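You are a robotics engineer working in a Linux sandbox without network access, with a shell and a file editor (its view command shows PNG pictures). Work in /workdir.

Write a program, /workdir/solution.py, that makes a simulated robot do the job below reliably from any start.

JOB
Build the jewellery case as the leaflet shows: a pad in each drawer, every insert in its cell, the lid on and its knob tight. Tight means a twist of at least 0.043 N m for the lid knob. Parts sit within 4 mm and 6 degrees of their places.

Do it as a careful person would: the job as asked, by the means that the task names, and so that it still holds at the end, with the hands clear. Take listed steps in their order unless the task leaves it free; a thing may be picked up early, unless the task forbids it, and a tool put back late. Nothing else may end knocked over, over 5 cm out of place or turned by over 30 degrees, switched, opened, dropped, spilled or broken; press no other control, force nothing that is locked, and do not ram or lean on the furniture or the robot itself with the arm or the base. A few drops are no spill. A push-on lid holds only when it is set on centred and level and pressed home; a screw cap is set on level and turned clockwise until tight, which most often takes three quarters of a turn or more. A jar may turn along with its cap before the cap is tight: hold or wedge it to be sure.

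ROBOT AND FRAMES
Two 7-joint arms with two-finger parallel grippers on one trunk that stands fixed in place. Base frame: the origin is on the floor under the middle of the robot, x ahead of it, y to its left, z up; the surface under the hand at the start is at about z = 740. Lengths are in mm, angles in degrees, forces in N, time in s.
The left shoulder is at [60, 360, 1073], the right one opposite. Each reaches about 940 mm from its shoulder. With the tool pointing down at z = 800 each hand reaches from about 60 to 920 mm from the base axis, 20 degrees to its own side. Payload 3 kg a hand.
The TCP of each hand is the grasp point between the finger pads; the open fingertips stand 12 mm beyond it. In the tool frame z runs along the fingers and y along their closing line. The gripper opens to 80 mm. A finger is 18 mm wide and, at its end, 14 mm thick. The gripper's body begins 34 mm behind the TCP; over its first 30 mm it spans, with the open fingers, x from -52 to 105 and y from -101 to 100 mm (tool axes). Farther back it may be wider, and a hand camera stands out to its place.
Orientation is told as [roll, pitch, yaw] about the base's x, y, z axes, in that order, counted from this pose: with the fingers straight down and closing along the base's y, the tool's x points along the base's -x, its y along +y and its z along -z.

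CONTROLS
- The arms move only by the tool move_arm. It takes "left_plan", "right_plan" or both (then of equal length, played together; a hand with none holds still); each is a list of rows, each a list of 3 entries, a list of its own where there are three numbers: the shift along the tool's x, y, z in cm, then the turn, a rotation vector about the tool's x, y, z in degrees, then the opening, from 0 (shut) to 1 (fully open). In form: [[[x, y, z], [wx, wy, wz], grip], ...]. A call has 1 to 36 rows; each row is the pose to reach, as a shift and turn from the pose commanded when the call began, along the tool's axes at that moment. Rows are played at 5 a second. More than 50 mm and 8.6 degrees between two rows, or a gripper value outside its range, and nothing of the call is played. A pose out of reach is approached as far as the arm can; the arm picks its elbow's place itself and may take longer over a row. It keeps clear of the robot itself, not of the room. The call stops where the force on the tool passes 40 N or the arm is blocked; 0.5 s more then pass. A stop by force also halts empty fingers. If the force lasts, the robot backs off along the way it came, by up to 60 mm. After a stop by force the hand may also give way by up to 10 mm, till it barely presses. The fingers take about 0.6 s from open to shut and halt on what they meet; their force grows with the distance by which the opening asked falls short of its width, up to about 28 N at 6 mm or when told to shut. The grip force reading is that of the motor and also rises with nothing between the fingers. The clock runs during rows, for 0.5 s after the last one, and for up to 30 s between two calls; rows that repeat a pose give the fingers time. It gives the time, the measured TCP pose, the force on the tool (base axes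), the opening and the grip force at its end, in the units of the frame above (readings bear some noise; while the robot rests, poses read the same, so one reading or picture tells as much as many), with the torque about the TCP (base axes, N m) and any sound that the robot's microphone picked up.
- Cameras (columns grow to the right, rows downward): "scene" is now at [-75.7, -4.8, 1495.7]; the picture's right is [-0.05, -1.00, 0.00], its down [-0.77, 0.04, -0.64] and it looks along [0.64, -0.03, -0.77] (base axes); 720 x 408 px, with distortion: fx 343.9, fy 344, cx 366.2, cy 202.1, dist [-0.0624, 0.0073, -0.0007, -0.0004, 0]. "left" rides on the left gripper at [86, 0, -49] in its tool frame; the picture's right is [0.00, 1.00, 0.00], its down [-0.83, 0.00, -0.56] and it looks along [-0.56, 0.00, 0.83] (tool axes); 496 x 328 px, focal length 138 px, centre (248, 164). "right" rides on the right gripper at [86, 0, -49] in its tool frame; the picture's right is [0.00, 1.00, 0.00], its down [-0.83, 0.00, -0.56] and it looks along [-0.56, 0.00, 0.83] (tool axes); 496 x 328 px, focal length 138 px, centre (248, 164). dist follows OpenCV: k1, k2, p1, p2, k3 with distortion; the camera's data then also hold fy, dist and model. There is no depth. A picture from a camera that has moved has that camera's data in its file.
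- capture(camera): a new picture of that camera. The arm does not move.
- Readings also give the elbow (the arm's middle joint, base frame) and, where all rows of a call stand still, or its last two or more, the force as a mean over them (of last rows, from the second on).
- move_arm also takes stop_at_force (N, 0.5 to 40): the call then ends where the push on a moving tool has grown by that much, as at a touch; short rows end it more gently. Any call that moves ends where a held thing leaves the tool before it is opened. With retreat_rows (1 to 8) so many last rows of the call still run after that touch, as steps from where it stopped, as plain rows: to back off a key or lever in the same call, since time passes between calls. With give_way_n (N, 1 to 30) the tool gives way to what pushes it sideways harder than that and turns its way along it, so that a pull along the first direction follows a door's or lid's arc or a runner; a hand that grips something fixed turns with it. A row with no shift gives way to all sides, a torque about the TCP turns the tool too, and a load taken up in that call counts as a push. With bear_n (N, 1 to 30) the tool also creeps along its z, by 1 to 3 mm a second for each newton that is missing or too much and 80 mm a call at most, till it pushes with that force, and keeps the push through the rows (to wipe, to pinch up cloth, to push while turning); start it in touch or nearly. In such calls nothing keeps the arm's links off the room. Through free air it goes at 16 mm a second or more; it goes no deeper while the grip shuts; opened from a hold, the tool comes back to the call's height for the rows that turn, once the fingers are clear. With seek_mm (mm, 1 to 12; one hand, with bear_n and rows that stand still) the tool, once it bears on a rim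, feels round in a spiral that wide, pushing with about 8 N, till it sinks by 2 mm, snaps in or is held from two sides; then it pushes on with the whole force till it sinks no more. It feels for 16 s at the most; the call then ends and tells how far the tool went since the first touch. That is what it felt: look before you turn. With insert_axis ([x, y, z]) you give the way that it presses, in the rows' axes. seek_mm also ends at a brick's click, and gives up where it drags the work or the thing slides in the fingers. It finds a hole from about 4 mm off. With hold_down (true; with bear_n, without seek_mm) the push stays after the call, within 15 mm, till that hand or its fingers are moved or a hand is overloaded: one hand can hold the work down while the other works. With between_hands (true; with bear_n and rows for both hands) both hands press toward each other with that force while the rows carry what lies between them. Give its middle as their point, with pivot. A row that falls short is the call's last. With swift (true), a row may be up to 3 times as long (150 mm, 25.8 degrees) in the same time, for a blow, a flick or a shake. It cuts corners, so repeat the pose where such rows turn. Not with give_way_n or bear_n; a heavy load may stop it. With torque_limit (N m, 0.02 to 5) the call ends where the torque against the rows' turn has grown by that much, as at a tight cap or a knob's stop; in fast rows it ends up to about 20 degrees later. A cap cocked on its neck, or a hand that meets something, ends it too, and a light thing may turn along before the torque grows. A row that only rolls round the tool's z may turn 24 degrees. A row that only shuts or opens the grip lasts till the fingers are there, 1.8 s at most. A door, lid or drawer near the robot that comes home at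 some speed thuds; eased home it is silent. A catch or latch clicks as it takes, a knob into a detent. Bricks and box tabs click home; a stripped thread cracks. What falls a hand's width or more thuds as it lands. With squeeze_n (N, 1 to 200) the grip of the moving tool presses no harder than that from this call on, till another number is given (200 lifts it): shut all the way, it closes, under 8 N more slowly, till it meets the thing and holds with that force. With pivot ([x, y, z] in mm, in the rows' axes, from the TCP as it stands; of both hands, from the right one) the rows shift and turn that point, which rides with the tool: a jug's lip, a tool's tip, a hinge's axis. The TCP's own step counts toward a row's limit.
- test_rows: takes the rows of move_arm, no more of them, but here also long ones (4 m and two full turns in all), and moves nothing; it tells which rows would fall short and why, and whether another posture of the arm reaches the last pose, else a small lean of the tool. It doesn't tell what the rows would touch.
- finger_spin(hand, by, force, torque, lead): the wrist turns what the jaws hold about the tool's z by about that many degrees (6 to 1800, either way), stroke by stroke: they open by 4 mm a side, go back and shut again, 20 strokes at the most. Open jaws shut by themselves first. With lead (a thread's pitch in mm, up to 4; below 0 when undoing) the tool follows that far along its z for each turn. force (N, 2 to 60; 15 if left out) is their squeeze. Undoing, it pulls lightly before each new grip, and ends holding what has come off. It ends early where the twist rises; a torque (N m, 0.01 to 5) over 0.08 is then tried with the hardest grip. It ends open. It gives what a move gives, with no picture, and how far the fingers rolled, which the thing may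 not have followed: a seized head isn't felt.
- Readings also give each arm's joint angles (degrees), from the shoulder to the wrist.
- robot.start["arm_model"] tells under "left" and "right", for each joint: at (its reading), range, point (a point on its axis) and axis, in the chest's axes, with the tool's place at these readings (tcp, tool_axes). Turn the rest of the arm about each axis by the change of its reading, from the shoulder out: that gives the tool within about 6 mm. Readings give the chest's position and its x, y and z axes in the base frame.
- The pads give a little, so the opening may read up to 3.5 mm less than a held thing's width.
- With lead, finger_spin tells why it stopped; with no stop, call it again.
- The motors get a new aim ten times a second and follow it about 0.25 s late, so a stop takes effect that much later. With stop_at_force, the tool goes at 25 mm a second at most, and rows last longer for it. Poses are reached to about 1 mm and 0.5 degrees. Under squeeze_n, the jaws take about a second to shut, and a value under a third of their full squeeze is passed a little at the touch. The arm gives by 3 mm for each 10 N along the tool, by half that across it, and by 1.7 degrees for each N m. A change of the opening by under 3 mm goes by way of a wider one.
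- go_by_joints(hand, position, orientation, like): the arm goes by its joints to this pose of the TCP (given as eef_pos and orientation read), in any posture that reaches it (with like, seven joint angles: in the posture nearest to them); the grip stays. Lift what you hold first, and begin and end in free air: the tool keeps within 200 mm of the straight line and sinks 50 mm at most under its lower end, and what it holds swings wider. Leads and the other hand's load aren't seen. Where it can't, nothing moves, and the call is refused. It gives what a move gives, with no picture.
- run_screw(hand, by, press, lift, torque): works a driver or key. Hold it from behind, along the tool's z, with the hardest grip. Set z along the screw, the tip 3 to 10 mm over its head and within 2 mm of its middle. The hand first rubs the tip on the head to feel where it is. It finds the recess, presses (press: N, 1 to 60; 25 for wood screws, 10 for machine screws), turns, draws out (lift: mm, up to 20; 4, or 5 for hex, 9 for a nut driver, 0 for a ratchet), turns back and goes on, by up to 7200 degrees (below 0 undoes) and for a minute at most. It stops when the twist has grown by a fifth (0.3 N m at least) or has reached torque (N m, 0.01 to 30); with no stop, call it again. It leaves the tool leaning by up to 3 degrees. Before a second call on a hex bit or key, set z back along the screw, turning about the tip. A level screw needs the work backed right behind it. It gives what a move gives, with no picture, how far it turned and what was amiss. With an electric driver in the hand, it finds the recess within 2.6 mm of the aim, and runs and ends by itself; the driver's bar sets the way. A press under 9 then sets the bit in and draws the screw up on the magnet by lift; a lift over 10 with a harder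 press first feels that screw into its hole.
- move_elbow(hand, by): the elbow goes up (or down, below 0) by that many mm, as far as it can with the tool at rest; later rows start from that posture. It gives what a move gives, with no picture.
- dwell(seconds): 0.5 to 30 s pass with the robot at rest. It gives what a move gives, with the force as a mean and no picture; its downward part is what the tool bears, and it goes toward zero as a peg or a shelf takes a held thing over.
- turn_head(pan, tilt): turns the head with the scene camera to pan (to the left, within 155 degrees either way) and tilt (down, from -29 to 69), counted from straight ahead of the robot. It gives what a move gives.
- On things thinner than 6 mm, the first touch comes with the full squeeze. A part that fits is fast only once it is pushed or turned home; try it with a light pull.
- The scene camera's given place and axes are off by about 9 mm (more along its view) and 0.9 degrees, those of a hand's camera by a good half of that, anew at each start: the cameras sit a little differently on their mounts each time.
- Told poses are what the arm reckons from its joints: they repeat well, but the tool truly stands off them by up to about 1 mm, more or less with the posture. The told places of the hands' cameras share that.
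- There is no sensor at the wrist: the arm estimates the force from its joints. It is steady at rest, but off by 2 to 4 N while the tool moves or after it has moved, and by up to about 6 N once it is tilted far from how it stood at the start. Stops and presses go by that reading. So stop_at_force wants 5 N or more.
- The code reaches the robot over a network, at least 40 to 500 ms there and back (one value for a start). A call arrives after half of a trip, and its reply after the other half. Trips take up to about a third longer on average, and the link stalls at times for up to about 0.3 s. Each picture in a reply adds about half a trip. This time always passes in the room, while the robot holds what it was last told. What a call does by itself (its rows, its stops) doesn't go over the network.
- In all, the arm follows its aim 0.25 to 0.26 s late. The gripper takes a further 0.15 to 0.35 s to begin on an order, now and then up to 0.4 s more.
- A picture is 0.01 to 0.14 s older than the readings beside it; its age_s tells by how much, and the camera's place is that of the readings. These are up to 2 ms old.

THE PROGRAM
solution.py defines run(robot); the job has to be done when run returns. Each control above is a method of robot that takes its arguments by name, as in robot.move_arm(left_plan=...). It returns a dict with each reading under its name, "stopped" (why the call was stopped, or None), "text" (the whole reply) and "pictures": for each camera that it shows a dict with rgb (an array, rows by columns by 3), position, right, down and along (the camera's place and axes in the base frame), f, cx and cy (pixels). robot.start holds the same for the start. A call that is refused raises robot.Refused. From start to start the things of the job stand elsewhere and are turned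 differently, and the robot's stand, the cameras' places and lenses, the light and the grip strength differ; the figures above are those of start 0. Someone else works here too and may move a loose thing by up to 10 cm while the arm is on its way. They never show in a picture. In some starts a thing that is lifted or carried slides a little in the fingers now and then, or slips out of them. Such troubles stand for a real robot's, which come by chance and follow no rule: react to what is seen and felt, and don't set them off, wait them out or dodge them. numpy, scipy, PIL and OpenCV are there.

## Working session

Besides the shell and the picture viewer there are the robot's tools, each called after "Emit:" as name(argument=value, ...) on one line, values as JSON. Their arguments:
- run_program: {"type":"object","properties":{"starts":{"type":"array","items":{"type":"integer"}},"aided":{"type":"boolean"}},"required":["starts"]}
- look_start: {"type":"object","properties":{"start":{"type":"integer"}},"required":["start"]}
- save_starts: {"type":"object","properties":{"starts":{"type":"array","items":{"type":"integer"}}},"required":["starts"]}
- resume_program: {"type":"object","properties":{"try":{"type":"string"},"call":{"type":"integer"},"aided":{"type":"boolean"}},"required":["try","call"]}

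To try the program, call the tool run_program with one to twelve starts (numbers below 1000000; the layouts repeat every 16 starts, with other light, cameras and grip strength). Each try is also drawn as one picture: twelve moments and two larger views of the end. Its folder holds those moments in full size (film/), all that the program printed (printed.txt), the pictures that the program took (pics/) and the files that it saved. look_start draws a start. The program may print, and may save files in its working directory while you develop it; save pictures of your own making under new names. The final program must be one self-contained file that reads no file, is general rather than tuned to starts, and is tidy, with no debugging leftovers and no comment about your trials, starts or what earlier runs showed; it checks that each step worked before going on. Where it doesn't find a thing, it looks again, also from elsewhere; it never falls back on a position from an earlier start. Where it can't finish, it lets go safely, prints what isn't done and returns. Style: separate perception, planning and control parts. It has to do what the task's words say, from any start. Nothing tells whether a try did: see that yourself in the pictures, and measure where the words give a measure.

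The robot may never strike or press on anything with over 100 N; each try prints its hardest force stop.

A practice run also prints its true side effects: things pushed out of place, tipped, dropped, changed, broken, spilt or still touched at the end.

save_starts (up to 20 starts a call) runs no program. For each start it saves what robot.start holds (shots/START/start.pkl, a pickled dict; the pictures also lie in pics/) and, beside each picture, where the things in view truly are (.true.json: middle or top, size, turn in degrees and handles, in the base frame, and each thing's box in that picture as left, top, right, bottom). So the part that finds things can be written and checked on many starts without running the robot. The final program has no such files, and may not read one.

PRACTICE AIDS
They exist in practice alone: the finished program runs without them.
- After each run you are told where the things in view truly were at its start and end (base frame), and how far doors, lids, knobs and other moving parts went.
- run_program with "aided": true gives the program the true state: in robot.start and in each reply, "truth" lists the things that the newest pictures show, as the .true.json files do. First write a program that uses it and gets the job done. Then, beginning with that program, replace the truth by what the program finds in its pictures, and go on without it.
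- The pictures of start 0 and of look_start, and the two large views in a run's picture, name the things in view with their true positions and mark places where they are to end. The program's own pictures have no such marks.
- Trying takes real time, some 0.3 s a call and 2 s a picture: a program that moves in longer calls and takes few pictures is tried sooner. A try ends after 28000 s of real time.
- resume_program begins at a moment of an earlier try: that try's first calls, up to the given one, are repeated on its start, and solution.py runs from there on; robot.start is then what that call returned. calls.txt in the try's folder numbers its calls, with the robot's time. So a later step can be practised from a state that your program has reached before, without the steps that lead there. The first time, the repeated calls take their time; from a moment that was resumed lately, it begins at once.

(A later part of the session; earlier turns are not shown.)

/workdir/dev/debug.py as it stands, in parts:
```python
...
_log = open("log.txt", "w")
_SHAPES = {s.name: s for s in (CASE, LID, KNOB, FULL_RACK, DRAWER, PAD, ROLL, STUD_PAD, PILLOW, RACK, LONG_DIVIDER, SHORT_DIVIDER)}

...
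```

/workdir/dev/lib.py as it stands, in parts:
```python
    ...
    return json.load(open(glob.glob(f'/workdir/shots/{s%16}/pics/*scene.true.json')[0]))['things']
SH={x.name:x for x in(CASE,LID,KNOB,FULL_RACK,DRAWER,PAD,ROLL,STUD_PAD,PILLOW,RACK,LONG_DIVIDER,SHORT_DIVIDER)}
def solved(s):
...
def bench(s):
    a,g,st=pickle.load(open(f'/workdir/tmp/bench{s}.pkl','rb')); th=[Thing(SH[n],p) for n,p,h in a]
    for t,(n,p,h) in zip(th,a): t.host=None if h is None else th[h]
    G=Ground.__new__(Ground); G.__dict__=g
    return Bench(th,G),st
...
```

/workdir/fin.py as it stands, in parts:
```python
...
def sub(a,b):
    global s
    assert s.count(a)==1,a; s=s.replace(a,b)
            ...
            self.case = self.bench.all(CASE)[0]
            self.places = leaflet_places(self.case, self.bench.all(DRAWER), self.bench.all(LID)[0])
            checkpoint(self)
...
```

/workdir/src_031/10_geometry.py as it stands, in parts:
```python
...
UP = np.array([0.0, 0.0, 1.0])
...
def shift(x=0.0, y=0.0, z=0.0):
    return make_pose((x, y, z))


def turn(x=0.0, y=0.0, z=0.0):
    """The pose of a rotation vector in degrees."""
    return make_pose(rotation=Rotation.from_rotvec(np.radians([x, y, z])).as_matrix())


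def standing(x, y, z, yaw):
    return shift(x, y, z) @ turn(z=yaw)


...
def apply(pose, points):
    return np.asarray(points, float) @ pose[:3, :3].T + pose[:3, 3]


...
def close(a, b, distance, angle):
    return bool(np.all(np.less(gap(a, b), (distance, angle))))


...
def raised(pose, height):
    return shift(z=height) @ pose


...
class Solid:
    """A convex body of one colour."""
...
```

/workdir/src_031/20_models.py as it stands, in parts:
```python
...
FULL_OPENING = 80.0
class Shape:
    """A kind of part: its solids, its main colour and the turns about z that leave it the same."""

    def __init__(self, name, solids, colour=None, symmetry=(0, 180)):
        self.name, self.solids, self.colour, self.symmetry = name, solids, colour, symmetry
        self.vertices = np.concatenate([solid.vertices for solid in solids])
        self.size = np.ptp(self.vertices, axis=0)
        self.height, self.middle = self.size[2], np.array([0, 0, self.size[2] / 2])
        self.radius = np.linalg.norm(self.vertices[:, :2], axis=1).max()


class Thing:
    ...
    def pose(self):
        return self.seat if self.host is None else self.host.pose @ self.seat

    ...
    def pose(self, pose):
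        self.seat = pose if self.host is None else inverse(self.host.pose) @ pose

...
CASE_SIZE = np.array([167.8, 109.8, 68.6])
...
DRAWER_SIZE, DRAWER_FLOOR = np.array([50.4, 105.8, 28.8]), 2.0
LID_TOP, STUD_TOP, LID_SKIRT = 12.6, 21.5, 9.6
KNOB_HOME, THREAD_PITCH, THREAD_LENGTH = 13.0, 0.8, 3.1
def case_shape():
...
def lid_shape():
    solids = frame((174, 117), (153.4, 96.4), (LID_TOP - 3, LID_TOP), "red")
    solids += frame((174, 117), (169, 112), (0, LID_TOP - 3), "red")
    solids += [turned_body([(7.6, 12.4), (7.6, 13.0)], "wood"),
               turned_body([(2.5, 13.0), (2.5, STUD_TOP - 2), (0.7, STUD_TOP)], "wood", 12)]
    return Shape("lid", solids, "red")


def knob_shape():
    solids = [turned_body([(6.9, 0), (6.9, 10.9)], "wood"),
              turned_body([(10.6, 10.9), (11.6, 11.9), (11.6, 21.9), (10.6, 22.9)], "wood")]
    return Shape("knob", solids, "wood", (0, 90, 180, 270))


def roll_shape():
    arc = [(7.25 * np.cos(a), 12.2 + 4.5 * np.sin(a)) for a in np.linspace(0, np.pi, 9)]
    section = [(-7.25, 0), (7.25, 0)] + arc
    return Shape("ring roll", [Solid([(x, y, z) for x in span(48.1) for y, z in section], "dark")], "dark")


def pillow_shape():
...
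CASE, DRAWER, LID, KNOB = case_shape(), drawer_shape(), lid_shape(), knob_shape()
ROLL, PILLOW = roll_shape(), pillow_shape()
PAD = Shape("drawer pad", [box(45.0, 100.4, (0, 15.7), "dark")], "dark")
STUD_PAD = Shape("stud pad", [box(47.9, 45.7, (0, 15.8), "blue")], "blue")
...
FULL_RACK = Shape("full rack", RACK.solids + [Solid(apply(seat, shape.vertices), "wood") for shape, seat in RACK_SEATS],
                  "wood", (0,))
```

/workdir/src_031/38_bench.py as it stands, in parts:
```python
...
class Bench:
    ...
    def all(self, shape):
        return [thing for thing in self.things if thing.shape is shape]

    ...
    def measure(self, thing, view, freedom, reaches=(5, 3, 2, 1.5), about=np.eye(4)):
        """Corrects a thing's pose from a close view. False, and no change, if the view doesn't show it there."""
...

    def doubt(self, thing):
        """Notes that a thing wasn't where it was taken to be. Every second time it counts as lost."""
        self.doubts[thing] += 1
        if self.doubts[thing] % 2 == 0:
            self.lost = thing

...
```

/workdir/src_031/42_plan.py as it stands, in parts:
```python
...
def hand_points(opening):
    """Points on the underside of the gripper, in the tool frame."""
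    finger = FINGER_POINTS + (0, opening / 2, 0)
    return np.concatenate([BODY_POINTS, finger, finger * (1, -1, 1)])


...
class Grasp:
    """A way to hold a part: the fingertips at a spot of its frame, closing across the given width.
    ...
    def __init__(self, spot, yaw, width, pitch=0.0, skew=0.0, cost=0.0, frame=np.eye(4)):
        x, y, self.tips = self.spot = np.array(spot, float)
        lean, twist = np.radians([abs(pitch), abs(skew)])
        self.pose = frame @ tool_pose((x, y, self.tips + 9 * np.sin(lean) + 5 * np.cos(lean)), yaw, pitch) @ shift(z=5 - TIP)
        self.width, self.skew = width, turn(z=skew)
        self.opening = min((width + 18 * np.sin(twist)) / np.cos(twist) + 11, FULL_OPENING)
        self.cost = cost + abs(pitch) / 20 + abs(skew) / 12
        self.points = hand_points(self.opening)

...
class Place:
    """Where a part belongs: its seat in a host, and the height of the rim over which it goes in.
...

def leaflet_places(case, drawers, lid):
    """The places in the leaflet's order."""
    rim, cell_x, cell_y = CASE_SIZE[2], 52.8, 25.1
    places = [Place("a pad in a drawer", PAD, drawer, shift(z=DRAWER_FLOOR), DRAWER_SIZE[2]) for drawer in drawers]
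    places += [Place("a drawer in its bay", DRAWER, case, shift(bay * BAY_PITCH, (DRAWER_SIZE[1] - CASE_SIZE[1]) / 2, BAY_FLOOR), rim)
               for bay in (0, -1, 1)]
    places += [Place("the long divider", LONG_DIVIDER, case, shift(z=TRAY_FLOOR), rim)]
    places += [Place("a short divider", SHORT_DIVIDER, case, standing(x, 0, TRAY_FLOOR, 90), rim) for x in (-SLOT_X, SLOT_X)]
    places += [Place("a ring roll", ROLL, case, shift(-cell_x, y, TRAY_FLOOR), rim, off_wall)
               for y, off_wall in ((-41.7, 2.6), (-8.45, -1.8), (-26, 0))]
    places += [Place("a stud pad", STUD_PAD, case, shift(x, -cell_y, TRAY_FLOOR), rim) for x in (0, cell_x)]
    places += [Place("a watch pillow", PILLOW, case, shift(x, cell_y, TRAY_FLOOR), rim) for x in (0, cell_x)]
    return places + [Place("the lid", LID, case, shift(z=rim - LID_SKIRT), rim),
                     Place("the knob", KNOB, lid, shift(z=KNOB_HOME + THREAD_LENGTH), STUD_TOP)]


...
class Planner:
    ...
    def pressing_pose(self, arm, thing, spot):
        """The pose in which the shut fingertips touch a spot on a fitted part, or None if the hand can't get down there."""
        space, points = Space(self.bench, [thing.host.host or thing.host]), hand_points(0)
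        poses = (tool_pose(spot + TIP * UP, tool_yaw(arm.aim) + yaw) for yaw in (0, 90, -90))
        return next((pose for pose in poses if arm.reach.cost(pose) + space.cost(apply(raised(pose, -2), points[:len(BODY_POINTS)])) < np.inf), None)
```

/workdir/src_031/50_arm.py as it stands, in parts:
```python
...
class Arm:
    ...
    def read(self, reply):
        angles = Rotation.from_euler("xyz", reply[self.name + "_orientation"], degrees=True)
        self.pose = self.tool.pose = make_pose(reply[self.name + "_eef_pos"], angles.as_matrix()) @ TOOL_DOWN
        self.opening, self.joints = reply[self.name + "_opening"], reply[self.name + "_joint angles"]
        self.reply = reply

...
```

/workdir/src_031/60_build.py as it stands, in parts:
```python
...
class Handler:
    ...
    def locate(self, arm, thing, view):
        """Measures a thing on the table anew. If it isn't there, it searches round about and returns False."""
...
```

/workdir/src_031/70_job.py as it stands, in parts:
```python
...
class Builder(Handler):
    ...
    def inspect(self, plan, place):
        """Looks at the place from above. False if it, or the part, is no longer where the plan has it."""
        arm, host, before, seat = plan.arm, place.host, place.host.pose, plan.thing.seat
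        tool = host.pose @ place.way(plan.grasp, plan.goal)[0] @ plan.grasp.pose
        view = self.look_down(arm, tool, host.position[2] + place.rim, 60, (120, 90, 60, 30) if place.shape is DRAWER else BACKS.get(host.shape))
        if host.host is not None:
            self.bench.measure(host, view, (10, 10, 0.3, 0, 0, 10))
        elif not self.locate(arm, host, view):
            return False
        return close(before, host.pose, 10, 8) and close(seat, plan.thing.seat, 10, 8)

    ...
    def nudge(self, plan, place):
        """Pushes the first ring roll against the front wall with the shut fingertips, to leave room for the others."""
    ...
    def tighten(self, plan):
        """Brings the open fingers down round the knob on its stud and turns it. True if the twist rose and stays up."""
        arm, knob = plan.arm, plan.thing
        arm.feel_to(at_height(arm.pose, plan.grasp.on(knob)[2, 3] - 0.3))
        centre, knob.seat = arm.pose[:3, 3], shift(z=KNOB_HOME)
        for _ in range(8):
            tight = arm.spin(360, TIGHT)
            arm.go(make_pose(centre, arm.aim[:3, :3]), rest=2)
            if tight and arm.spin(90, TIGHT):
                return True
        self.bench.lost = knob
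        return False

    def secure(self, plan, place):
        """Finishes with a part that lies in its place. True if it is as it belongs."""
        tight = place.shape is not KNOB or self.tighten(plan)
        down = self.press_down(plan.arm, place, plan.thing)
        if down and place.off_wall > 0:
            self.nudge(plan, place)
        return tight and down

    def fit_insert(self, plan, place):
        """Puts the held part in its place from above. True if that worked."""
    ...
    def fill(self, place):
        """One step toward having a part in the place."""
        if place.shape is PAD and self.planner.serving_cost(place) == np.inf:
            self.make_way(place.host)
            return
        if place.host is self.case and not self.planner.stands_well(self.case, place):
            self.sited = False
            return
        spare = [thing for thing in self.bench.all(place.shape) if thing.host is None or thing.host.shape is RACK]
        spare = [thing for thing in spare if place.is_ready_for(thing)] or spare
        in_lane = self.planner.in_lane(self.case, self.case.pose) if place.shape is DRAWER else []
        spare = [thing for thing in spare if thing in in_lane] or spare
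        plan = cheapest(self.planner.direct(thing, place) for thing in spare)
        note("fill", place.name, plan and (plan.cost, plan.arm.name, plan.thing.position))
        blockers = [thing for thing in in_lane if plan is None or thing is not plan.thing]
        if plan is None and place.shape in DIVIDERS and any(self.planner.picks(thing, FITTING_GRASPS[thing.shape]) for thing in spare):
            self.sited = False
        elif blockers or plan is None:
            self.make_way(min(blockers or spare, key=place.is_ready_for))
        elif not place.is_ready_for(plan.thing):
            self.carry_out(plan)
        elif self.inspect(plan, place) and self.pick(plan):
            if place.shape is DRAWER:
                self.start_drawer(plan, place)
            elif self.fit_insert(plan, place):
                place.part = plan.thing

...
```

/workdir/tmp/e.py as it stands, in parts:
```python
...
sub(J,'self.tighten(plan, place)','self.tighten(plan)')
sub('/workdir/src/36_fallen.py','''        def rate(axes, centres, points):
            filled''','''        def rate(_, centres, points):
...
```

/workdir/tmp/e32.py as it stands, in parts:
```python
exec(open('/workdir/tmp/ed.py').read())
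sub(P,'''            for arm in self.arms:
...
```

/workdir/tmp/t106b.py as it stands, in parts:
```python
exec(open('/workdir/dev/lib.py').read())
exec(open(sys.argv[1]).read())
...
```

```bash
cd /workdir && cat src/30_vision.py | sed -n 95,270p
```

```text
    def layer(self, colour):
        """How much each pixel has that colour. A pillow has the table's hue and only stands out as lighter."""
        if colour != "pillow":
            return self.colours[colour]
        plain = 1 - np.max(list(self.colours.values()), axis=0)
        around = cv2.GaussianBlur(self.brightness * plain, (0, 0), 16) / (cv2.GaussianBlur(plain, (0, 0), 16) + 1e-3)
        neutral = soft(-np.abs(self.image[..., 2] - self.image[..., 0]) / (self.brightness + 0.05), -0.2, -0.1)
        lighter = soft(self.brightness / (around + 0.01), 0.85, 1.3)
        return (plain * neutral * (lighter - 0.33) + 0.33).astype(np.float32)

    def unhidden(self, things=()):
        """One where neither the hand, nor what it holds, nor any of the things covers the picture."""
        if self.beside_hand is None:
            rows, columns = np.mgrid[0:self.height:4, 0:self.width:4] + 1.5
            free = np.isinf(self.first_hits(np.c_[columns.ravel(), rows.ravel()], self.hand)[0])
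            self.beside_hand = cv2.resize(free.reshape(rows.shape).astype(np.float32), (self.width, self.height))
        mask = self.beside_hand.copy()
        for thing in [thing for thing in things if not thing.carried] + list(self.carried.values()):
            corners = apply(thing.pose, thing.shape.vertices)
            if self.depth(corners).min() > 5:
                outline = cv2.convexHull(np.rint(self.project(corners)).astype(np.int32))
                cv2.polylines(cv2.fillConvexPoly(mask, outline, 0), [outline], True, 0, 3)
        return mask

    def first_hits(self, pixels, things):
        """Depth and colour of the nearest modelled solid at each pixel."""
        rays = self.rays(pixels)
        nearest, colour = np.full(len(pixels), np.inf), np.full(len(pixels), "table", dtype="U6")
        for thing in things:
            to_thing = inverse(thing.pose)
            origin, local_rays = apply(to_thing, self.pose[:3, 3]), rays @ to_thing[:3, :3].T
            for solid in thing.shape.solids:
                corners = apply(thing.pose, solid.vertices)
                depth, outline = self.depth(corners), self.project(corners)
                if depth.max() < 5:
                    continue
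                near = np.arange(len(pixels))
                if depth.min() > 5:
                    near = near[((pixels >= outline.min(axis=0)) & (pixels <= outline.max(axis=0))).all(axis=1)]
                if len(near):
                    found = solid.depths(origin, local_rays[near])
                    closer = found < nearest[near]
                    nearest[near[closer]], colour[near[closer]] = found[closer], solid.colour
        return nearest, colour


class Edges:
    """Points on the visible outlines of a thing's model, and where the picture shows them."""

    def __init__(self, view, thing, others=(), spacing=3.0):
        self.view, self.thing = view, thing
        found = [self._outline(index, solid, spacing) for index, solid in enumerate(thing.shape.solids)]
        found = [part for part in found if part is not None] or [np.zeros((0, 6))]
        table = np.concatenate(found)
        pixels = view.project(apply(thing.pose, table[:, :3]))
        inside = view.holds(pixels, 4)
        table, pixels = table[inside], pixels[inside]
        scene = [thing] + view.hand + [other for other in others if other is not thing and not other.carried]
        scene += [then for other, then in view.carried.items() if other is not thing]
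        steps = np.array([-0.05, 0.05, -1.8, 1.8])[:, None, None]
        depths, colours = view.first_hits((pixels + steps * table[:, 3:5]).reshape(-1, 2), scene)
        depths, colours = depths.reshape(4, -1), colours.reshape(4, -1)
        own_depth = view.depth(apply(thing.pose, table[:, :3]))
        own_colour = np.array([solid.colour for solid in thing.shape.solids])[table[:, 5].astype(int)]
        keep = ((depths[0] > own_depth - 1.0) & (colours[0] == own_colour) & (colours[1] != own_colour)
                & (depths[1] > own_depth - 1.0) & (colours != "hand").all(axis=0)
                & (colours[2] == colours[0]) & (colours[3] == colours[1])
                & ~((colours[1] == "dark") & (thing.shape is DRAWER)))
        self.points, self.normals = table[keep, :3], table[keep, 3:5]
        self.inner, self.outer = colours[0][keep], colours[1][keep]
        self.seen, self.weights = pixels[keep], np.zeros(keep.sum())

    def _outline(self, index, solid, spacing):
        """Rows of: point in the thing's frame, outward normal in the picture, index of the solid."""
        view = self.view
        corners = apply(self.thing.pose, solid.vertices)
        depth = view.depth(corners)
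        if depth.min() < 5 or solid.colour == "hand":
            return None
        flat = view.project(corners)
        first = cv2.convexHull(flat.astype(np.float32), returnPoints=False).ravel()
        second = np.roll(first, -1)
        along = flat[second] - flat[first]
        length = np.linalg.norm(along, axis=1) + 1e-9
        ends = np.cumsum(length)
        marks = np.arange(spacing / 2, min(ends[-1], 4000), spacing)
        side = np.searchsorted(ends, marks)
        along = along / length[:, None]
        to_end = ends[side] - marks
        sharp = (along * np.roll(along, -1, axis=0)).sum(axis=1) < 0.8
        clear = ~((sharp[side] & (to_end < 1.2)) | (np.roll(sharp, 1)[side] & (length[side] - to_end < 1.2)))
        side, share = side[clear], 1 - to_end[clear] / length[side[clear]]
        a, b = first[side], second[side]
        share = share * depth[a] / (share * depth[a] + (1 - share) * depth[b])
        points = solid.vertices[a] + share[:, None] * (solid.vertices[b] - solid.vertices[a])
        return np.c_[points, along[side, 1], -along[side, 0], np.full(len(a), index)]

    def search(self, reach):
        """Looks across each outline point for the nearest edge that has the right colours."""
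        view, normals = self.view, self.normals
        if not len(normals):
            return self
        pixels = view.project(apply(self.thing.pose, self.points))
        offsets = np.arange(-np.ceil(reach) - 2, np.ceil(reach) + 2.1, 0.5)
        line = pixels[:, None] + offsets[None, :, None] * normals[:, None]
        sideways = np.c_[-normals[:, 1], normals[:, 0]][:, None]
        slope = sum(sample(view.gradients[k], line + t * sideways) * normals[:, k, None, None]
                    for k in (0, 1) for t in (-0.8, 0.8)) / 2
        strength = np.linalg.norm(slope, axis=2)
        red_side = ((self.outer == "red") * 1.0 - (self.inner == "red")) * (self.inner != "wood") * (self.outer != "wood")
        reddening = (slope[..., 0] - slope[..., 1:].mean(axis=2)) * red_side[:, None]
        strength = np.where(red_side[:, None] != 0, 3 * reddening.clip(0), strength)
        agreement = np.zeros_like(strength)
        for name, colour in view.colours.items():
            profile = sample(colour, line)
            drop = np.roll(profile, 3, axis=1) - np.roll(profile, -4, axis=1)
            rise = np.roll(profile, -3, axis=1) - np.roll(profile, 4, axis=1)
            agreement = np.maximum(agreement, np.where((self.inner == name)[:, None], drop, 0))
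            agreement = np.maximum(agreement, np.where((self.outer == name)[:, None], rise, 0))
        plain = ~np.isin(self.inner, list(view.colours)) & ~np.isin(self.outer, list(view.colours))
        agreement[plain] = np.where(self.inner[plain, None] == "pillow", 0.6 + 0.4 * (slope[plain].sum(axis=2) < 0), 0.3)
        peak = (strength >= np.roll(strength, 1, axis=1)) & (strength > np.roll(strength, -1, axis=1))
        usable = peak & (np.abs(offsets) <= reach) & view.holds(line, 1.5)
        quality = usable * soft(agreement, 0.15, 0.6) * soft(strength, 0.015, 0.12)
        best = (quality * np.exp(-0.5 * (offsets / reach) ** 2)).argmax(axis=1).clip(2, len(offsets) - 3)
        rows = np.arange(len(best))
        near = np.stack([strength[rows, best + k] for k in range(-2, 3)], axis=1)
        curve = near @ np.array([2, -1, -2, -1, 2]) / 7
        fine = np.clip(-(near @ np.arange(-2, 3) / 10) / np.minimum(curve, -1e-6), -1, 1) * 0.5
        self.seen = pixels + (offsets[best] + fine)[:, None] * normals
        self.weights = quality[rows, best]
        return self

    def residuals(self):
        """Distances in pixels from the model's outline to the edges found."""
        return ((self.seen - self.view.project(apply(self.thing.pose, self.points))) * self.normals).sum(axis=1)

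    def jacobians(self, about=np.eye(4)):
        """How the outline moves with a frame on the thing and with the camera, each in its own axes."""
        to_camera = inverse(self.view.pose) @ self.thing.pose
        local = apply(to_camera, self.points)
        rate = np.c_[self.normals, -(self.normals * local[:, :2]).sum(axis=1) / local[:, 2]]
        rate *= self.view.f / local[:, 2:]
        own = rate @ (to_camera @ about)[:3, :3]
        return (np.c_[own, np.radians(np.cross(apply(inverse(about), self.points), own))],
                -np.c_[rate, np.radians(np.cross(local, rate))])

    def robust_weights(self, scale):
        return self.weights / (1 + (self.residuals() / scale) ** 2) ** 2


def support(sets, tolerance=1.3):
    """The share of an outline that has edges close by: along the thing or across it, whichever is less."""
    close = np.concatenate([(np.abs(edges.residuals()) < tolerance) & (edges.weights > 0.1) for edges in sets])
    across = np.concatenate([np.abs(edges.jacobians()[0][:, :2]).argmax(axis=1) for edges in sets])
    if len(close) < 8:
        return 0.0
    return min((close[across == k].sum() + 6 * close.mean()) / ((across == k).sum() + 6) for k in (0, 1))


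def fit_pose(thing, views, freedom, others=(), reaches=(6, 4, 2.5, 1.5), about=np.eye(4)):
    """Moves a thing's pose till its outline lies on the edges in the views, and returns the support.

    freedom gives the spread allowed in each of the six coordinates of a frame on the thing."""
    start, prior = thing.pose @ about, 1 / np.maximum(freedom, 1e-3) ** 2
    for reach in reaches:
        sets = [Edges(view, thing, others).search(reach) for view in views]
        for scale in (reach, reach / 2, reach / 3):
            normal, pull = np.diag(prior), -prior * to_vector(inverse(start) @ thing.pose @ about)
            for edges in sets:
                rate, weights = edges.jacobians(about)[0], edges.robust_weights(scale)
                normal = normal + (rate.T * weights) @ rate
                pull = pull + (rate.T * weights) @ edges.residuals()
            thing.pose = thing.pose @ about @ from_vector(np.linalg.solve(normal, pull)) @ inverse(about)
    return support(sets)
```

```bash
cd /workdir && cat src/36_fallen.py; grep -n "CASE\b" src/*.py | grep -v "^src/36"
```

```text
def relief(bodies, grid, ground):
    """The height of the ground, and of the convex bodies on it, over each cell of the grid."""
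    heights = np.zeros(grid.x.shape, np.float32)
    for corners in sorted(bodies, key=lambda corners: corners[:, 2].max()):
        grid.paint(heights, corners, float(corners[:, 2].max()))
    return np.maximum(heights, ground.heights if grid is WHOLE_TABLE else ground.heights[WHOLE_TABLE.cells(np.dstack([grid.x, grid.y]))])


class Patch:
    """A patch of the table with the known things on it."""

    def __init__(self, grid, known, ground):
        self.grid, self.known, self.ground = grid, known, ground
        bodies = [apply(thing.pose, solid.vertices) for thing in known for solid in thing.shape.solids]
        self.floor = cv2.erode(relief(bodies, grid, ground), np.ones((2, 2), np.uint8))

    def under(self, points):
        return self.floor[self.grid.cells(points)]

    def find(self, shape, views, least=0.1):
        """The thing of that shape that stands on the bare table here, in a list; it is empty if there is none."""
        allowed = self.ground.room_at(np.dstack([self.grid.x, self.grid.y])) > 5
        return find([shape], views, self.grid, allowed, self.known, least)

    def sight(self, view, colour):
        """For each pixel: how far the known things leave the sight free for a new thing of that colour, and whether it ends off the table."""
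        rows, columns = np.mgrid[0:view.height:2, 0:view.width:2] + 0.5
        pixels = np.c_[columns.ravel(), rows.ravel()]
        depth, colours = view.first_hits(pixels, self.known + view.hand)
        unclear = (colours == colour) | (colours == "hand")
        afield = (colours == "table") & (self.ground.room_at(view.on_plane(pixels, TABLE_Z)) < 1)

        def image(values):
            return cv2.resize(values.reshape(rows.shape).astype(np.float32), (view.width, view.height), interpolation=cv2.INTER_NEAREST)

        return image(depth.clip(0, 2000)) * (1 - cv2.dilate(image(unclear), np.ones((5, 5), np.uint8))), image(afield)

    def climb(self, rating, body, turns, centres):
        """Takes a swarm of poses for a body's points uphill by random steps, from coarse to fine. Returns the best, with their scores.

        rating(blur) gives a function that scores the poses. A body that sinks into the known things loses."""
        random, arms = np.random.default_rng(0), np.sqrt(body.var(axis=0).sum() - body.var(axis=0))

        def scores(rate, turns, centres):
            axes = turns.as_matrix()
            points = body @ axes.transpose(0, 2, 1) + centres[:, None]
            return rate(axes, centres, points) - 2 * soft(self.under(points) - points[..., 2], 1, 5).mean(axis=1)

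        for blur, step in ((3, 7), (1.5, 3.5), (0.7, 1.8), (0.4, 0.9)):
            rate = rating(blur)
            best = scores(rate, turns, centres)
            for _ in range(24):
                twists = Rotation.from_rotvec(0.35 * step / arms * random.normal(size=centres.shape))
                trial = turns * twists, centres + step / 2 * random.normal(size=centres.shape)
                score = scores(rate, *trial)
                better = (score > best)[:, None]
                turns = Rotation.from_quat(np.where(better, trial[0].as_quat(), turns.as_quat()))
                centres, best = np.where(better, trial[1], centres), np.maximum(score, best)
            order = np.argsort(-best)[:len(best) // 2]
            turns, centres, best = turns[order], centres[order], best[order]
        return [(score, make_pose(centre, axes)) for score, centre, axes in zip(best, centres, turns.as_matrix())]


class Hull:
    """The space over a patch, with how much the views agree that something new of one colour fills each cell."""

    def __init__(self, colour, views, patch):
        grid = patch.grid
        self.patch, self.low, self.cell = patch, np.r_[grid.low, TABLE_Z - 2 * grid.cell], grid.cell
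        levels = np.arange(self.low[2], TABLE_Z + 115, grid.cell)
        points = np.stack(np.broadcast_arrays(grid.x[..., None], grid.y[..., None], levels), axis=-1)
        flat, total, seen = points.reshape(len(points), -1, 3), 0.0, 0.0
        for view in views:
            free, afield = patch.sight(view, colour)
            evidence, pixels = np.minimum(2.5 * view.layer(colour) - 1.5, 1 - 0.8 * afield).astype(np.float32), view.project(flat)
            weight = view.holds(pixels, 1) * (view.depth(flat) < sample(free, pixels))
            total, seen = total + weight * sample(evidence, pixels), seen + weight
        self.fill = (total / np.maximum(seen, 0.7 * len(views))).reshape(points.shape[:3]).astype(np.float32)
        self.above = levels > patch.floor[..., None] - grid.cell

    def lumps(self, count):
        """The cells of the largest filled lumps, as points."""
        labels, _ = ndimage.label((self.fill > 0.35) & self.above)
        sizes = np.bincount(labels.ravel())[1:]
        return [np.argwhere(labels == label + 1) * self.cell + self.low for label in np.argsort(-sizes)[:count] if sizes[label] > 15]

    def rating(self, blur):
        fill = ndimage.gaussian_filter(self.fill, blur)

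        def rate(_, centres, points):
            filled = ndimage.map_coordinates(fill, ((points - self.low) / self.cell).reshape(-1, 3).T, order=1, cval=-1)
            return filled.reshape(len(points), -1).mean(axis=1) - centres[:, 2] / 150

        return rate

    def poses(self, shape, lump, count):
        """Distinct poses near a lump at which the shape lies best and lowest within the filled space."""
        random = np.random.default_rng(0)
        solids = [solid.vertices for solid in shape.solids if solid.colour == shape.colour]
        body = np.array([random.dirichlet((1, 1)) @ random.choice(solids[k % len(solids)], 2) for k in range(96)]) - shape.middle
        swarm = 1600 if shape.radius > 45 else 700
        leans = Rotation.from_rotvec(np.radians(18) * random.normal(size=(swarm, 3))) * Rotation.from_euler("z", random.uniform(0, 7, (swarm, 1)))
        turns = leans if shape in (CASE, LID, DRAWER) else Rotation.random(swarm, random_state=random)
        centres, found = random.choice(lump, swarm) - turns.apply(random.choice(body, swarm)), []
        for _, frame_at_middle in self.patch.climb(self.rating, body, turns, centres):
            pose = frame_at_middle @ shift(*-shape.middle)
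            if len(found) < count and all(mismatch(shape, pose, other) > 4 for other in found):
                found.append(pose)
        return found


def face_points(axis):
    """On the pillow's face that looks along an axis: 16 points round its rim, the same a step inward, and 9 within."""
    (a, b, depth), steps = np.roll(PILLOW.size / 2, -axis - 1), (-0.66, -0.22, 0.22, 0.66)
    rims = [[(side * (a - inset), b * step) for side in (-1, 1) for step in steps]
            + [(a * step, side * (b - inset)) for side in (-1, 1) for step in steps] for inset in (1.4, 2.4)]
    flat = np.array(rims[0] + rims[1] + list(itertools.product((7 - a, 0, a - 7), (7 - b, 0, b - 7))))
    return np.roll(np.c_[flat, np.full(len(flat), depth - 3)], axis + 1, axis=1)


class PillowSearch:
    """Looks over a patch for a pillow. It has the table's colour, so only the faint rims of its lit faces give it away."""

    FACES = np.array([face_points(axis) for axis in range(3)])
    BODY = np.array(list(itertools.product(*[(-1, -0.5, 0, 0.5, 1)] * 2, (-1, 1)))) * (PILLOW.size / 2 - 2.5)

    def __init__(self, views, patch):
        self.views, self.patch = views, patch
        self.sights = [patch.sight(view, PILLOW.colour)[0] for view in views]
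        self.clues = [self._clues(view) for view in views]

    @staticmethod
    def _clues(view):
        """For each pixel: the direction to the lighter side of an edge there, and how little it looks like a lit face."""
        light = np.log(cv2.GaussianBlur(view.image.mean(axis=2), (0, 0), 1.0) + 0.05)
        slope = np.dstack([cv2.Scharr(light, cv2.CV_32F, *d, scale=1 / 32) for d in ((1, 0), (0, 1))])
        strength = np.linalg.norm(slope, axis=2) + 1e-6
        ridge = soft(strength - cv2.GaussianBlur(strength.clip(0, 0.06), (0, 0), 2.5), 0.002, 0.016)
        ridge *= soft(strength / cv2.dilate(strength, np.ones((3, 3))), 0.5, 0.9)
        unlike = np.max([*view.colours.values(), soft(-view.brightness, -0.8, -0.5), soft(strength, 0.05, 0.12)], axis=0)
        return np.dstack([slope * (ridge / strength)[..., None], unlike]).astype(np.float32)

    def rating(self, blur):
        blurred = [np.dstack([cv2.GaussianBlur(clues[..., :2], (0, 0), 1.3 * blur) * (0.8 + 0.7 * blur), clues[..., 2]]) for clues in self.clues]

        def rate(axes, centres, _):
            faces = (self.FACES * np.sign(axes[:, 2])[..., None, None]) @ axes.transpose(0, 2, 1)[:, None] + centres[:, None, None]
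            faces, light, total, seen = faces.reshape(len(axes), -1, 3), soft(np.abs(axes[:, 2]), 0.35, 0.8), 0.0, 0.0
            for view, clues, sight in zip(self.views, blurred, self.sights):
                pixels = view.project(faces)
                shown = view.holds(pixels, 2) * (view.depth(faces) < sample(sight, pixels) + 3)
                values, pixels = (array.reshape(len(axes), 3, 41, -1) for array in (sample(clues, pixels) * shown[..., None], pixels))
                inward = pixels[:, :, 16:32] - pixels[:, :, :16]
                agreement = (values[:, :, :16, :2] * inward).sum(axis=3) / (np.linalg.norm(inward, axis=3) + 1e-6)
                total += np.maximum(agreement, -0.3 * agreement).mean(axis=2) - values[:, :, 32:, 2].mean(axis=2)
                seen += shown.reshape(len(axes), 3, 41).mean(axis=2)
            return (total / np.maximum(seen, 0.8 * len(self.views)) * light).sum(axis=1) / light.sum(axis=1) ** 0.7

        return rate

    def result(self, least):
        """The pose that the views bear out best, or None if it scores less than that."""
        grid, random, count = self.patch.grid, np.random.default_rng(0), 24000
        lying = Rotation.from_euler("z", random.uniform(0, 7, (count, 1))) * Rotation.create_group("O")[random.integers(24, size=count)]
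        turns = Rotation.from_rotvec(random.normal(size=(count, 3)) * random.choice((0, 0.4), (count, 1))) * lying
        centres = np.c_[random.uniform(grid.low + 25, grid.high - 25, (count, 2)), np.zeros(count)]
        points = self.BODY @ turns.as_matrix().transpose(0, 2, 1) + centres[:, None]
        lifts = np.sort(self.patch.under(points) - points[..., 2], axis=1)[np.arange(count), random.choice((-1, -12), count)] + 2
        centres[:, 2], points = lifts, points + lifts[:, None, None] * UP
        best = np.argsort(-self.rating(3)(turns.as_matrix(), centres, points))[:1200]
        score, frame_at_middle = self.patch.climb(self.rating, self.BODY, turns[best], centres[best])[0]
        note("fallen", score, frame_at_middle[:3, 3], tilt_of(frame_at_middle))
        return min((frame_at_middle @ turn(x=flip) @ shift(*-PILLOW.middle) for flip in (0, 180)), key=tilt_of) if score > least else None


def mismatch(shape, first, second):
    """How far apart the outlines of a shape at two poses lie."""
    directions = Rotation.create_group("I").apply(UP)
    reaches = [(apply(pose, shape.vertices) @ directions.T).max(axis=0) for pose in (first, second)]
    return np.abs(reaches[0] - reaches[1]).max()


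def about_middle(shape, x=0.0, y=0.0, z=0.0):
    return shift(*shape.middle) @ turn(x, y, z) @ shift(*-shape.middle)


def resting(shape, pose, level=TABLE_Z):
    """The pose, let down or lifted till the shape just touches that level."""
    return raised(pose, level - apply(pose, shape.vertices)[:, 2].min())


def levelled(shape, pose):
    """The nearest pose at which one of a shape's axes is plumb."""
    axis = np.abs(pose[2, :3]).argmax()
    plumb = pose[:3, axis] * np.sign(pose[2, axis])
    centre = shift(*apply(pose, shape.middle))
    return centre @ make_pose(rotation=Rotation.align_vectors([UP], [plumb])[0].as_matrix()) @ inverse(centre) @ pose


def facing(pose, before):
    """The pose or its half turn, whichever faces more as the other one does."""
    return pose @ turn(z=180 * (abs(wrap(yaw_of(pose) - yaw_of(before))) > 90))


def stands_on_table(thing):
    upright = standing(*thing.centre[:2], TABLE_Z, yaw_of(thing.pose))
    return tilt_of(thing.pose) < 20 and mismatch(thing.shape, thing.pose, upright) < (5 if thing.shape is PILLOW else 2.8)


def lies_flat(thing):
    """Whether a thing is a divider that lies on its face on the table."""
    return thing.shape in DIVIDERS and apply(thing.pose, thing.shape.vertices)[:, 2].max() < TABLE_Z + 5


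LOOK_ALIKES = {ROLL: [(90, 0, 0), (180, 0, 0), (270, 0, 0)], STUD_PAD: [(0, 0, 90)], KNOB: [(180, 0, 0)], DRAWER: [(0, 0, 180)]}
MARKS = {STUD_PAD: [(x, y, STUD_PAD.height) for x in (-12, 12) for y in (-11, 11)],
         LONG_DIVIDER: [(x, 0, z) for x in (-SLOT_X, SLOT_X) for z in (19, 23)], SHORT_DIVIDER: [(0, 0, z) for z in (5, 7, 9)]}


def marks_shown(shape, pose, views):
    """How plainly the views show the holes or notches of a shape at that pose."""
    marks, offsets = np.array(MARKS[shape]), np.arange(-7, 7.1, 0.5)
    contrasts, weights = [0.2], [0.1]
    for view in views:
        eye = apply(inverse(pose), view.pose[:3, 3]) - marks.mean(axis=0)
        colours = sample(view.image, view.project(apply(pose, marks[:, None] + offsets[:, None] * (1, 0, 0))))
        around = np.median(colours, axis=1, keepdims=True)
        contrast = np.linalg.norm(colours - around, axis=2) / np.linalg.norm(around, axis=2)
        contrasts.append(np.median(contrast[:, np.abs(offsets) < 3].max(axis=1)))
        weights.append(soft((eye[2] if shape is STUD_PAD else abs(eye[1])) / np.linalg.norm(eye), 0.3, 0.6) * (120 / np.linalg.norm(eye)) ** 2)
    return np.average(contrasts, weights=weights)


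class Search:
    """Looks over a patch of the table for a thing that may lie any way up, on the table or on the known things."""

    def __init__(self, shape, views, patch):
        self.shape, self.views, self.patch, self.known = shape, views, patch, patch.known

    def usual_poses(self):
        """Where the shape seems to stand on the table or, if it is a divider, to lie flat."""
        shape, rest = self.shape, np.eye(4)
        if shape in DIVIDERS:
            rest = resting(shape, about_middle(shape, 90), 0)
            shape = Shape("flat divider", [Solid(apply(rest, shape.vertices), shape.colour)], shape.colour)
        return [thing.pose @ rest for thing in self.patch.find(shape, self.views)]

    def fit(self, pose, lying):
        """Fits the shape to the edges, freely or on the level. Returns the evidence for it, its support and the thing."""
        thing = Thing(self.shape, pose)
        chosen, freedom = best_views(thing, self.views, 3), np.array((6, 6, 0, 0, 0, 12) if lying else (6, 6, 6, 12, 12, 12), float)
        if not chosen:
            return -np.inf, 0.0, thing
        share = fit_pose(thing, chosen, freedom, self.known, (4, 2.5, 1.5), inverse(pose) @ shift(*thing.centre))
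        weights = np.concatenate([Edges(view, thing, self.known).search(2).robust_weights(1.2) for view in chosen])
        sunk = max(0.0, TABLE_Z - 1 - apply(thing.pose, self.shape.vertices)[:, 2].min())
        likelihood = (1 + 0.25 * lying) * (1 + 0.12 * (self.shape is ROLL) * thing.pose[2, 2]) / (1 + sunk / 5)
        return (weights - 0.25).sum() * likelihood, share, thing

    def fits(self, pose):
        """The free fit from a pose, and the fits on each of the levels that lie close under it."""
        level_pose = levelled(self.shape, pose)
        inner = apply(level_pose, self.shape.middle + np.array(list(itertools.product(np.linspace(-0.35, 0.35, 7), repeat=3))) * self.shape.size)
        under, bottom = self.patch.under(inner), apply(level_pose, self.shape.vertices)[:, 2].min()
        levels = [level for level in {np.quantile(under, 0.5, method="lower"), under.max()} if abs(level - bottom) < 14]
        return [self.fit(pose, False)] + [self.fit(resting(self.shape, level_pose, level), True) for level in levels]

    def result(self, guesses=()):
        """The pose that the views bear out best, or None."""
        shape, trials = self.shape, [self.fit(pose, True) for pose in self.usual_poses()]
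        hull = Hull(shape.colour, self.views, self.patch)
        guesses = [*guesses, *(pose for lump in hull.lumps(3) for pose in hull.poses(shape, lump, 3))]
        trials += [trial for pose in guesses for trial in self.fits(pose)]
        for _, _, thing in sorted(trials, key=lambda trial: -trial[0])[:2]:
            for angles in [(0, 0, 0)] + LOOK_ALIKES.get(shape, []):
                trials += self.fits(thing.pose @ about_middle(shape, *angles))
        evidence, share, thing = max(trials, key=lambda trial: trial[0], default=(0, 0, None))
        note("fallen", evidence, share, thing and (thing.centre, tilt_of(thing.pose)))
        return self.right_way_up(thing) if evidence > 3 and share > 0.3 else None

    def right_way_up(self, thing):
        """Chooses among the poses that have the same outline."""
        shape, pose = self.shape, thing.pose
        if shape is KNOB:
            return pose @ turn(z=np.degrees(np.arctan2(-pose[2, 0], pose[2, 1])))
        poses = [pose, pose @ about_middle(shape, 180)]
        if shape in MARKS:
            return max(poses, key=lambda pose: marks_shown(shape, pose, best_views(thing, self.views, 3)))
        return min(poses, key=tilt_of) if shape is PAD else pose
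src/20_models.py:124:CASE, DRAWER, LID, KNOB = case_shape(), drawer_shape(), lid_shape(), knob_shape()
src/35_find.py:44:    if shape is CASE:
src/35_find.py:53:    picture, weight = grid.overhead(views, height - 5 * (shape is not CASE), lambda view: view.layer(shape.colour), hidden_by)
src/35_find.py:164:    freedom = np.array([30, 30, 0.3 * (thing.shape in (CASE, LID) and len(views) == 1), 0, 0, 30 * (thing.shape is not KNOB)])
src/35_find.py:179:        tall = [thing for thing in known + found if thing.shape is CASE]
src/38_bench.py:3:STOCK = [CASE, FULL_RACK, LID, KNOB] + [DRAWER, PAD, ROLL] * 3 + [STUD_PAD, PILLOW] * 2
src/38_bench.py:4:LANDMARKS = [CASE, FULL_RACK, LID] + [DRAWER, PAD] * 3 + [STUD_PAD] * 2
src/38_bench.py:26:        calibrate([thing for thing in landmarks if thing.shape not in (CASE, FULL_RACK)], views, (6, 4, 2.5))
src/38_bench.py:122:            thing.pose = facing(pose, thing.pose) if thing.shape is CASE else pose
src/42_plan.py:108:        if shape is CASE:
src/42_plan.py:132:    if shape is CASE:
src/42_plan.py:152:    if shape in (CASE, LID):
src/42_plan.py:206:SHAPES = (CASE, DRAWER, PAD, LONG_DIVIDER, SHORT_DIVIDER, ROLL, STUD_PAD, PILLOW, LID, KNOB)
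src/42_plan.py:479:            if other is not thing and overlap(other, thing) < 0.6 and before < (100 if other.shape is CASE else 60):
src/42_plan.py:480:                plan = self.shove(other, onward) if other.shape is CASE else self.move_aside(other, reserved + [surroundings])
src/42_plan.py:542:            move = cleared.put_down(cleared.picks(case, MOVING_GRASPS[CASE]), site, Space(cleared.bench, [case]))
src/60_build.py:78:        case = self.bench.all(CASE)[0]
src/70_job.py:244:            plan = planner.put_down(planner.picks(case, MOVING_GRASPS[CASE]), site, Space(self.bench, [case]))
src/70_job.py:336:            self.case = self.bench.all(CASE)[0]
```

```bash
cd /workdir && cat > tmp/e1.py <<'EOF'
exec(open('/workdir/tmp/ed.py').read())
# closed case
sub(M,'''    """A kind of part: its solids, its main colour and the turns about z that leave it the same."""

    def __init__(self, name, solids, colour=None, symmetry=(0, 180)):
        self.name, self.solids, self.colour, self.symmetry = name, solids, colour, symmetry
''','''    """A kind of part: its solids, its main colour, the turns about z that leave it the same and the solids by which it is measured."""

    def __init__(self, name, solids, colour=None, symmetry=(0, 180), outlined=None):
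        self.name, self.solids, self.colour, self.symmetry, self.outlined = name, solids, colour, symmetry, outlined or solids
''')
sub(M,'LID_TOP, STUD_TOP, LID_SKIRT = 12.6, 21.5, 9.6','LID_TOP, STUD_TOP, LID_SEAT = 12.6, 21.5, 59.0')
sub(M,'''def knob_shape():''','''def closed_case_shape():
    lid = [Solid(solid.vertices + LID_SEAT * UP, solid.colour) for solid in lid_shape().solids]
    return Shape("closed case", case_shape().solids + lid, "red", (0,), lid)


def knob_shape():''')
sub(M,'''ROLL, PILLOW = roll_shape(), pillow_shape()
''','''ROLL, PILLOW, CLOSED_CASE = roll_shape(), pillow_shape(), closed_case_shape()
CASES = (CASE, CLOSED_CASE)
''')
sub(V,'enumerate(thing.shape.solids)]\n        found','enumerate(thing.shape.outlined)]\n        found')
sub(V,'for solid in thing.shape.solids])[table','for solid in thing.shape.outlined])[table')
sub(F,'(thing.shape in (CASE, LID) and','(thing.shape in (*CASES, LID) and')
sub(F,'known + found if thing.shape is CASE]','known + found if thing.shape in CASES]')
sub('/workdir/src/36_fallen.py','shape in (CASE, LID, DRAWER)','shape in (*CASES, LID, DRAWER)')
sub(B,'if thing.shape is CASE else pose','if thing.shape in CASES else pose')
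sub(B,'''    def doubt(self, thing):''','''    def close_case(self, lid):
        """Notes that the lid is on its case. From now on the two count as one thing."""
        lid.host.shape = CLOSED_CASE
        self.things.remove(lid)

    def doubt(self, thing):''')
sub(P,'''    if shape is CASE:
        return [Grasp(apply(turn(z=side), (CASE_SIZE[side''','''    if shape in CASES:
        return [Grasp(apply(turn(z=side), (shape.size[side''')
sub(P,'    if shape in (CASE, LID):','    if shape in (*CASES, LID):')
sub(P,'SHAPES = (CASE, DRAWER,','SHAPES = (*CASES, DRAWER,')
sub(P,'(100 if other.shape is CASE else 60)','(100 if other.shape in CASES else 60)')
sub(P,'onward) if other.shape is CASE else','onward) if other.shape in CASES else')
sub(P,'def leaflet_places(case, drawers, lid):','def leaflet_places(case, drawers):')
sub(P,'''shift(z=rim - LID_SKIRT), rim),
                     Place("the knob", KNOB, lid, shift(z=KNOB_HOME + THREAD_LENGTH), STUD_TOP)]''','''shift(z=LID_SEAT), rim),
                     Place("the knob", KNOB, case, shift(z=LID_SEAT + KNOB_HOME + THREAD_LENGTH), LID_SEAT + STUD_TOP)]''')
sub(P,'[thing.host.host or thing.host]), hand_points(0)','[thing.host]), hand_points(0)')
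sub(J,', self.bench.all(DRAWER), self.bench.all(LID)[0])',', self.bench.all(DRAWER))')
sub(J,'''        if host.host is not None:
            self.bench.measure(host, view, (10, 10, 0.3, 0, 0, 10))
        elif not self.locate(arm, host, view):
            return False
        return close(before''','''        return self.locate(arm, host, view) and close(before''')
sub(J,'arm.pose[:3, 3], shift(z=KNOB_HOME)','arm.pose[:3, 3], raised(plan.goal, -THREAD_LENGTH)')
sub(J,'''            self.nudge(plan, place)
''','''            self.nudge(plan, place)
        if down and place.shape is LID:
            self.bench.close_case(plan.thing)
''')
sub(J,'if place.host is self.case and not self.planner.stands_well','if place.host.shape is CASE and not self.planner.stands_well')
sub(D,'(CASE, LID, KNOB, FULL_RACK,','(CASE, CLOSED_CASE, LID, KNOB, FULL_RACK,')
sub('/workdir/dev/lib.py','(CASE,LID,KNOB,FULL_RACK,','(CASE,CLOSED_CASE,LID,KNOB,FULL_RACK,')
# farther grasps
sub(P,'''        self.width, self.skew = width, turn(z=skew)
        self.opening = min((width + 18 * np.sin(twist)) / np.cos(twist) + 11, FULL_OPENING)
''','''        self.width, self.skew = width, standing(x, y, 0, skew) @ shift(-x, -y)
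        self.opening = min((width + 18 * np.sin(twist)) / np.cos(twist) + 11, FULL_OPENING)
''')
EOF
python tmp/e1.py; grep -n "LID_SKIRT" -r src dev fin.py tmp/sheet.py; sed -n 1,146p src/10_geometry.py | grep -n "def \|class "; grep -n "" runs/033_start111/log.txt | sed -n '/fill the knob/,$p' | cut -c1-200 | grep -v "JOINTS\|arrive" | head -60; ls runs/033_start111 | grep state | sort -V | tail -8
```

```text
24:def make_pose(position=(0, 0, 0), rotation=np.eye(3)):
30:def shift(x=0.0, y=0.0, z=0.0):
34:def turn(x=0.0, y=0.0, z=0.0):
39:def standing(x, y, z, yaw):
43:def inverse(pose):
47:def apply(pose, points):
51:def to_vector(pose):
56:def from_vector(vector):
60:def yaw_of(pose):
64:def tilt_of(pose):
68:def wrap(angle, period=360.0):
72:def gap(a, b):
78:def close(a, b, distance, angle):
82:def between(a, b, share):
86:def raised(pose, height):
90:def at_height(pose, z):
94:class Solid:
97:    def __init__(self, vertices, colour):
101:    def depths(self, origin, rays):
111:def span(extent):
115:def box(x, y, z, colour):
120:def turned_body(profile, colour, sides=24):
126:def frame(outer, inner, z, colour):
133:def tool_pose(position, yaw, pitch=0.0):
138:def way_up(tool):
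144:def tool_yaw(pose):
432:[491 940] fill the knob (0.00,right,[ 530.8 -290.   740. ])
434:[493 941] measure lid 0.94 [ 1.96 -0.25 -0.25 -0.   -0.   -0.01] v78
436:[495 946] standing knob 1.00 [-0.41  0.5  -0.    0.   -0.    0.  ] v79
437:[497 950] feel [  0.76   0.45 -23.2 ] [  0.6   1.  -23.3] [ 0.3 -0.9  1.9] False
438:[498 951] grip knob 23.10 23.20 20.00
439:[499 955] STOPPED stopped in row 17 (right hand): the held thing left the tool; the commanded pose is now the measured one
440:[500 957] DROPPED knob [ 505.67 -110.46  832.2 ] 0.00
441:[500 957] SETBACK the knob slipped out of the fingers
442:[500 957] CHECKPOINT
447:[509 973] fallen 17.35 0.92 ([ 576.72 -110.36  749.13],63.16)
452:[517 990] fallen 18.78 0.97 ([ 576.63 -110.76  748.7 ],67.38)
453:[517 990] options 0 ()
454:[517 990] room knob (case,1.20,left,[493.99  77.6 ])
455:[517 990] shove case [496.83 -42.37] [493.99  77.6 ]
456:[518 996] wound (-84.60,28.60,65.40,111.70,-30.30,59.30,-135.20)
457:[519 998] unwound right (-30.80,13.40,5.40,113.20,-1.40,53.50,-153.90)
459:[521 1003] standing case 0.00 [ 0.03 -0.05  0.    0.    0.    0.07] v88
460:[521 1003] search case ()
462:[523 1008] search case ([498.15 -39.2  740.  ])
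463:[525 1015] feel [  0.65  -0.29 -32.2 ] [ 1.1  0.  -4.1] [-0.9 -1.7  2.7] True
465:[528 1018] standing case 0.00 [ 0.  0.  0.  0.  0. -0.] v90
466:[528 1018] search case ()
468:[530 1023] search case ()
470:[532 1028] search case ()
472:[534 1031] search case ()
474:[536 1037] search case ()
475:[536 1037] SETBACK the case no longer stands where it did
476:[536 1037] CHECKPOINT
481:[545 1052] fallen 83.99 0.35 ([496.12 -44.68 783.71],7.83)
486:[553 1070] fallen 95.16 0.39 ([491.88 -47.96 776.32],1.32)
487:[553 1070] options 120 (1.40,1.40,1.40)
488:[553 1070] turn over case left [  0.  -51.9  45. ] lean 1.32 0.00 tilt 1.32 0.00 0.00 [580. 185.]
491:[557 1082] feel [ -0.02   0.74 -31.98] [ 0.5 -0.3 -8. ] [ 0.1 -1.4  1.8] True
492:[557 1082] pick failed 24.00
493:[558 1083] CHECKPOINT
498:[567 1098] fallen 75.59 0.45 ([491.61 -40.75 776.86],0.78)
503:[575 1118] fallen 77.32 0.43 ([491.62 -40.48 776.45],0.55)
504:[575 1118] options 120 (1.40,1.40,1.40)
505:[575 1118] turn over case left [  0.  -51.9  45. ] lean 0.55 0.00 tilt 0.55 0.00 0.00 [580. 200.]
508:[579 1131] feel [ -0.     0.16 -32.7 ] [ 0.6  0.  -7.7] [-1.2 -1.2  1. ] True
509:[579 1131] pick failed 25.00
510:[580 1131] CHECKPOINT
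515:[589 1147] fallen 84.20 0.34 ([496.39 -44.43 784.61],7.56)
520:[597 1167] fallen 90.79 0.41 ([500.02 -47.78 775.42],1.13)
521:[597 1167] options 120 (1.40,1.40,1.40)
522:[597 1167] turn over case left [  0.  -51.9  45. ] lean 1.13 0.00 tilt 1.13 0.00 0.00 [580. 185.]
525:[601 1180] feel [ -0.01   0.39 -33.69] [-0.4 -0.3 -7.9] [0.1 0.8 2.3] True
526:[601 1180] pick failed 25.80
527:[602 1180] CHECKPOINT
532:[611 1196] fallen 92.77 0.42 ([499.81 -40.5  775.65],1.06)
537:[619 1216] fallen 86.53 0.42 ([491.82 -47.88 776.1 ],1.12)
538:[619 1216] options 120 (1.40,1.40,1.40)
539:[619 1216] turn over case left [  0.  -51.9  45. ] lean 1.12 0.00 tilt 1.12 0.00 0.00 [580. 185.]
542:[623 1227] feel [ -0.02   0.57 -32.79] [ 0.3 -0.2 -8. ] [ 1.  -0.3  2.1] True
543:[623 1227] pick failed 24.80
544:[624 1227] CHECKPOINT
549:[633 1243] fallen 82.79 0.46 ([491.71 -48.12 776.19],1.22)
554:[641 1262] fallen 124.02 0.45 ([491.74 -48.05 776.45],0.95)
555:[641 1262] options 120 (1.40,1.40,1.40)
556:[641 1262] turn over case left [  0.  -51.9  45. ] lean 0.95 0.00 tilt 0.95 0.00 0.00 [580. 185.]
state894.pkl
state916.pkl
state937.pkl
state959.pkl
state981.pkl
state998.pkl
state1004.pkl
state1008.pkl
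```

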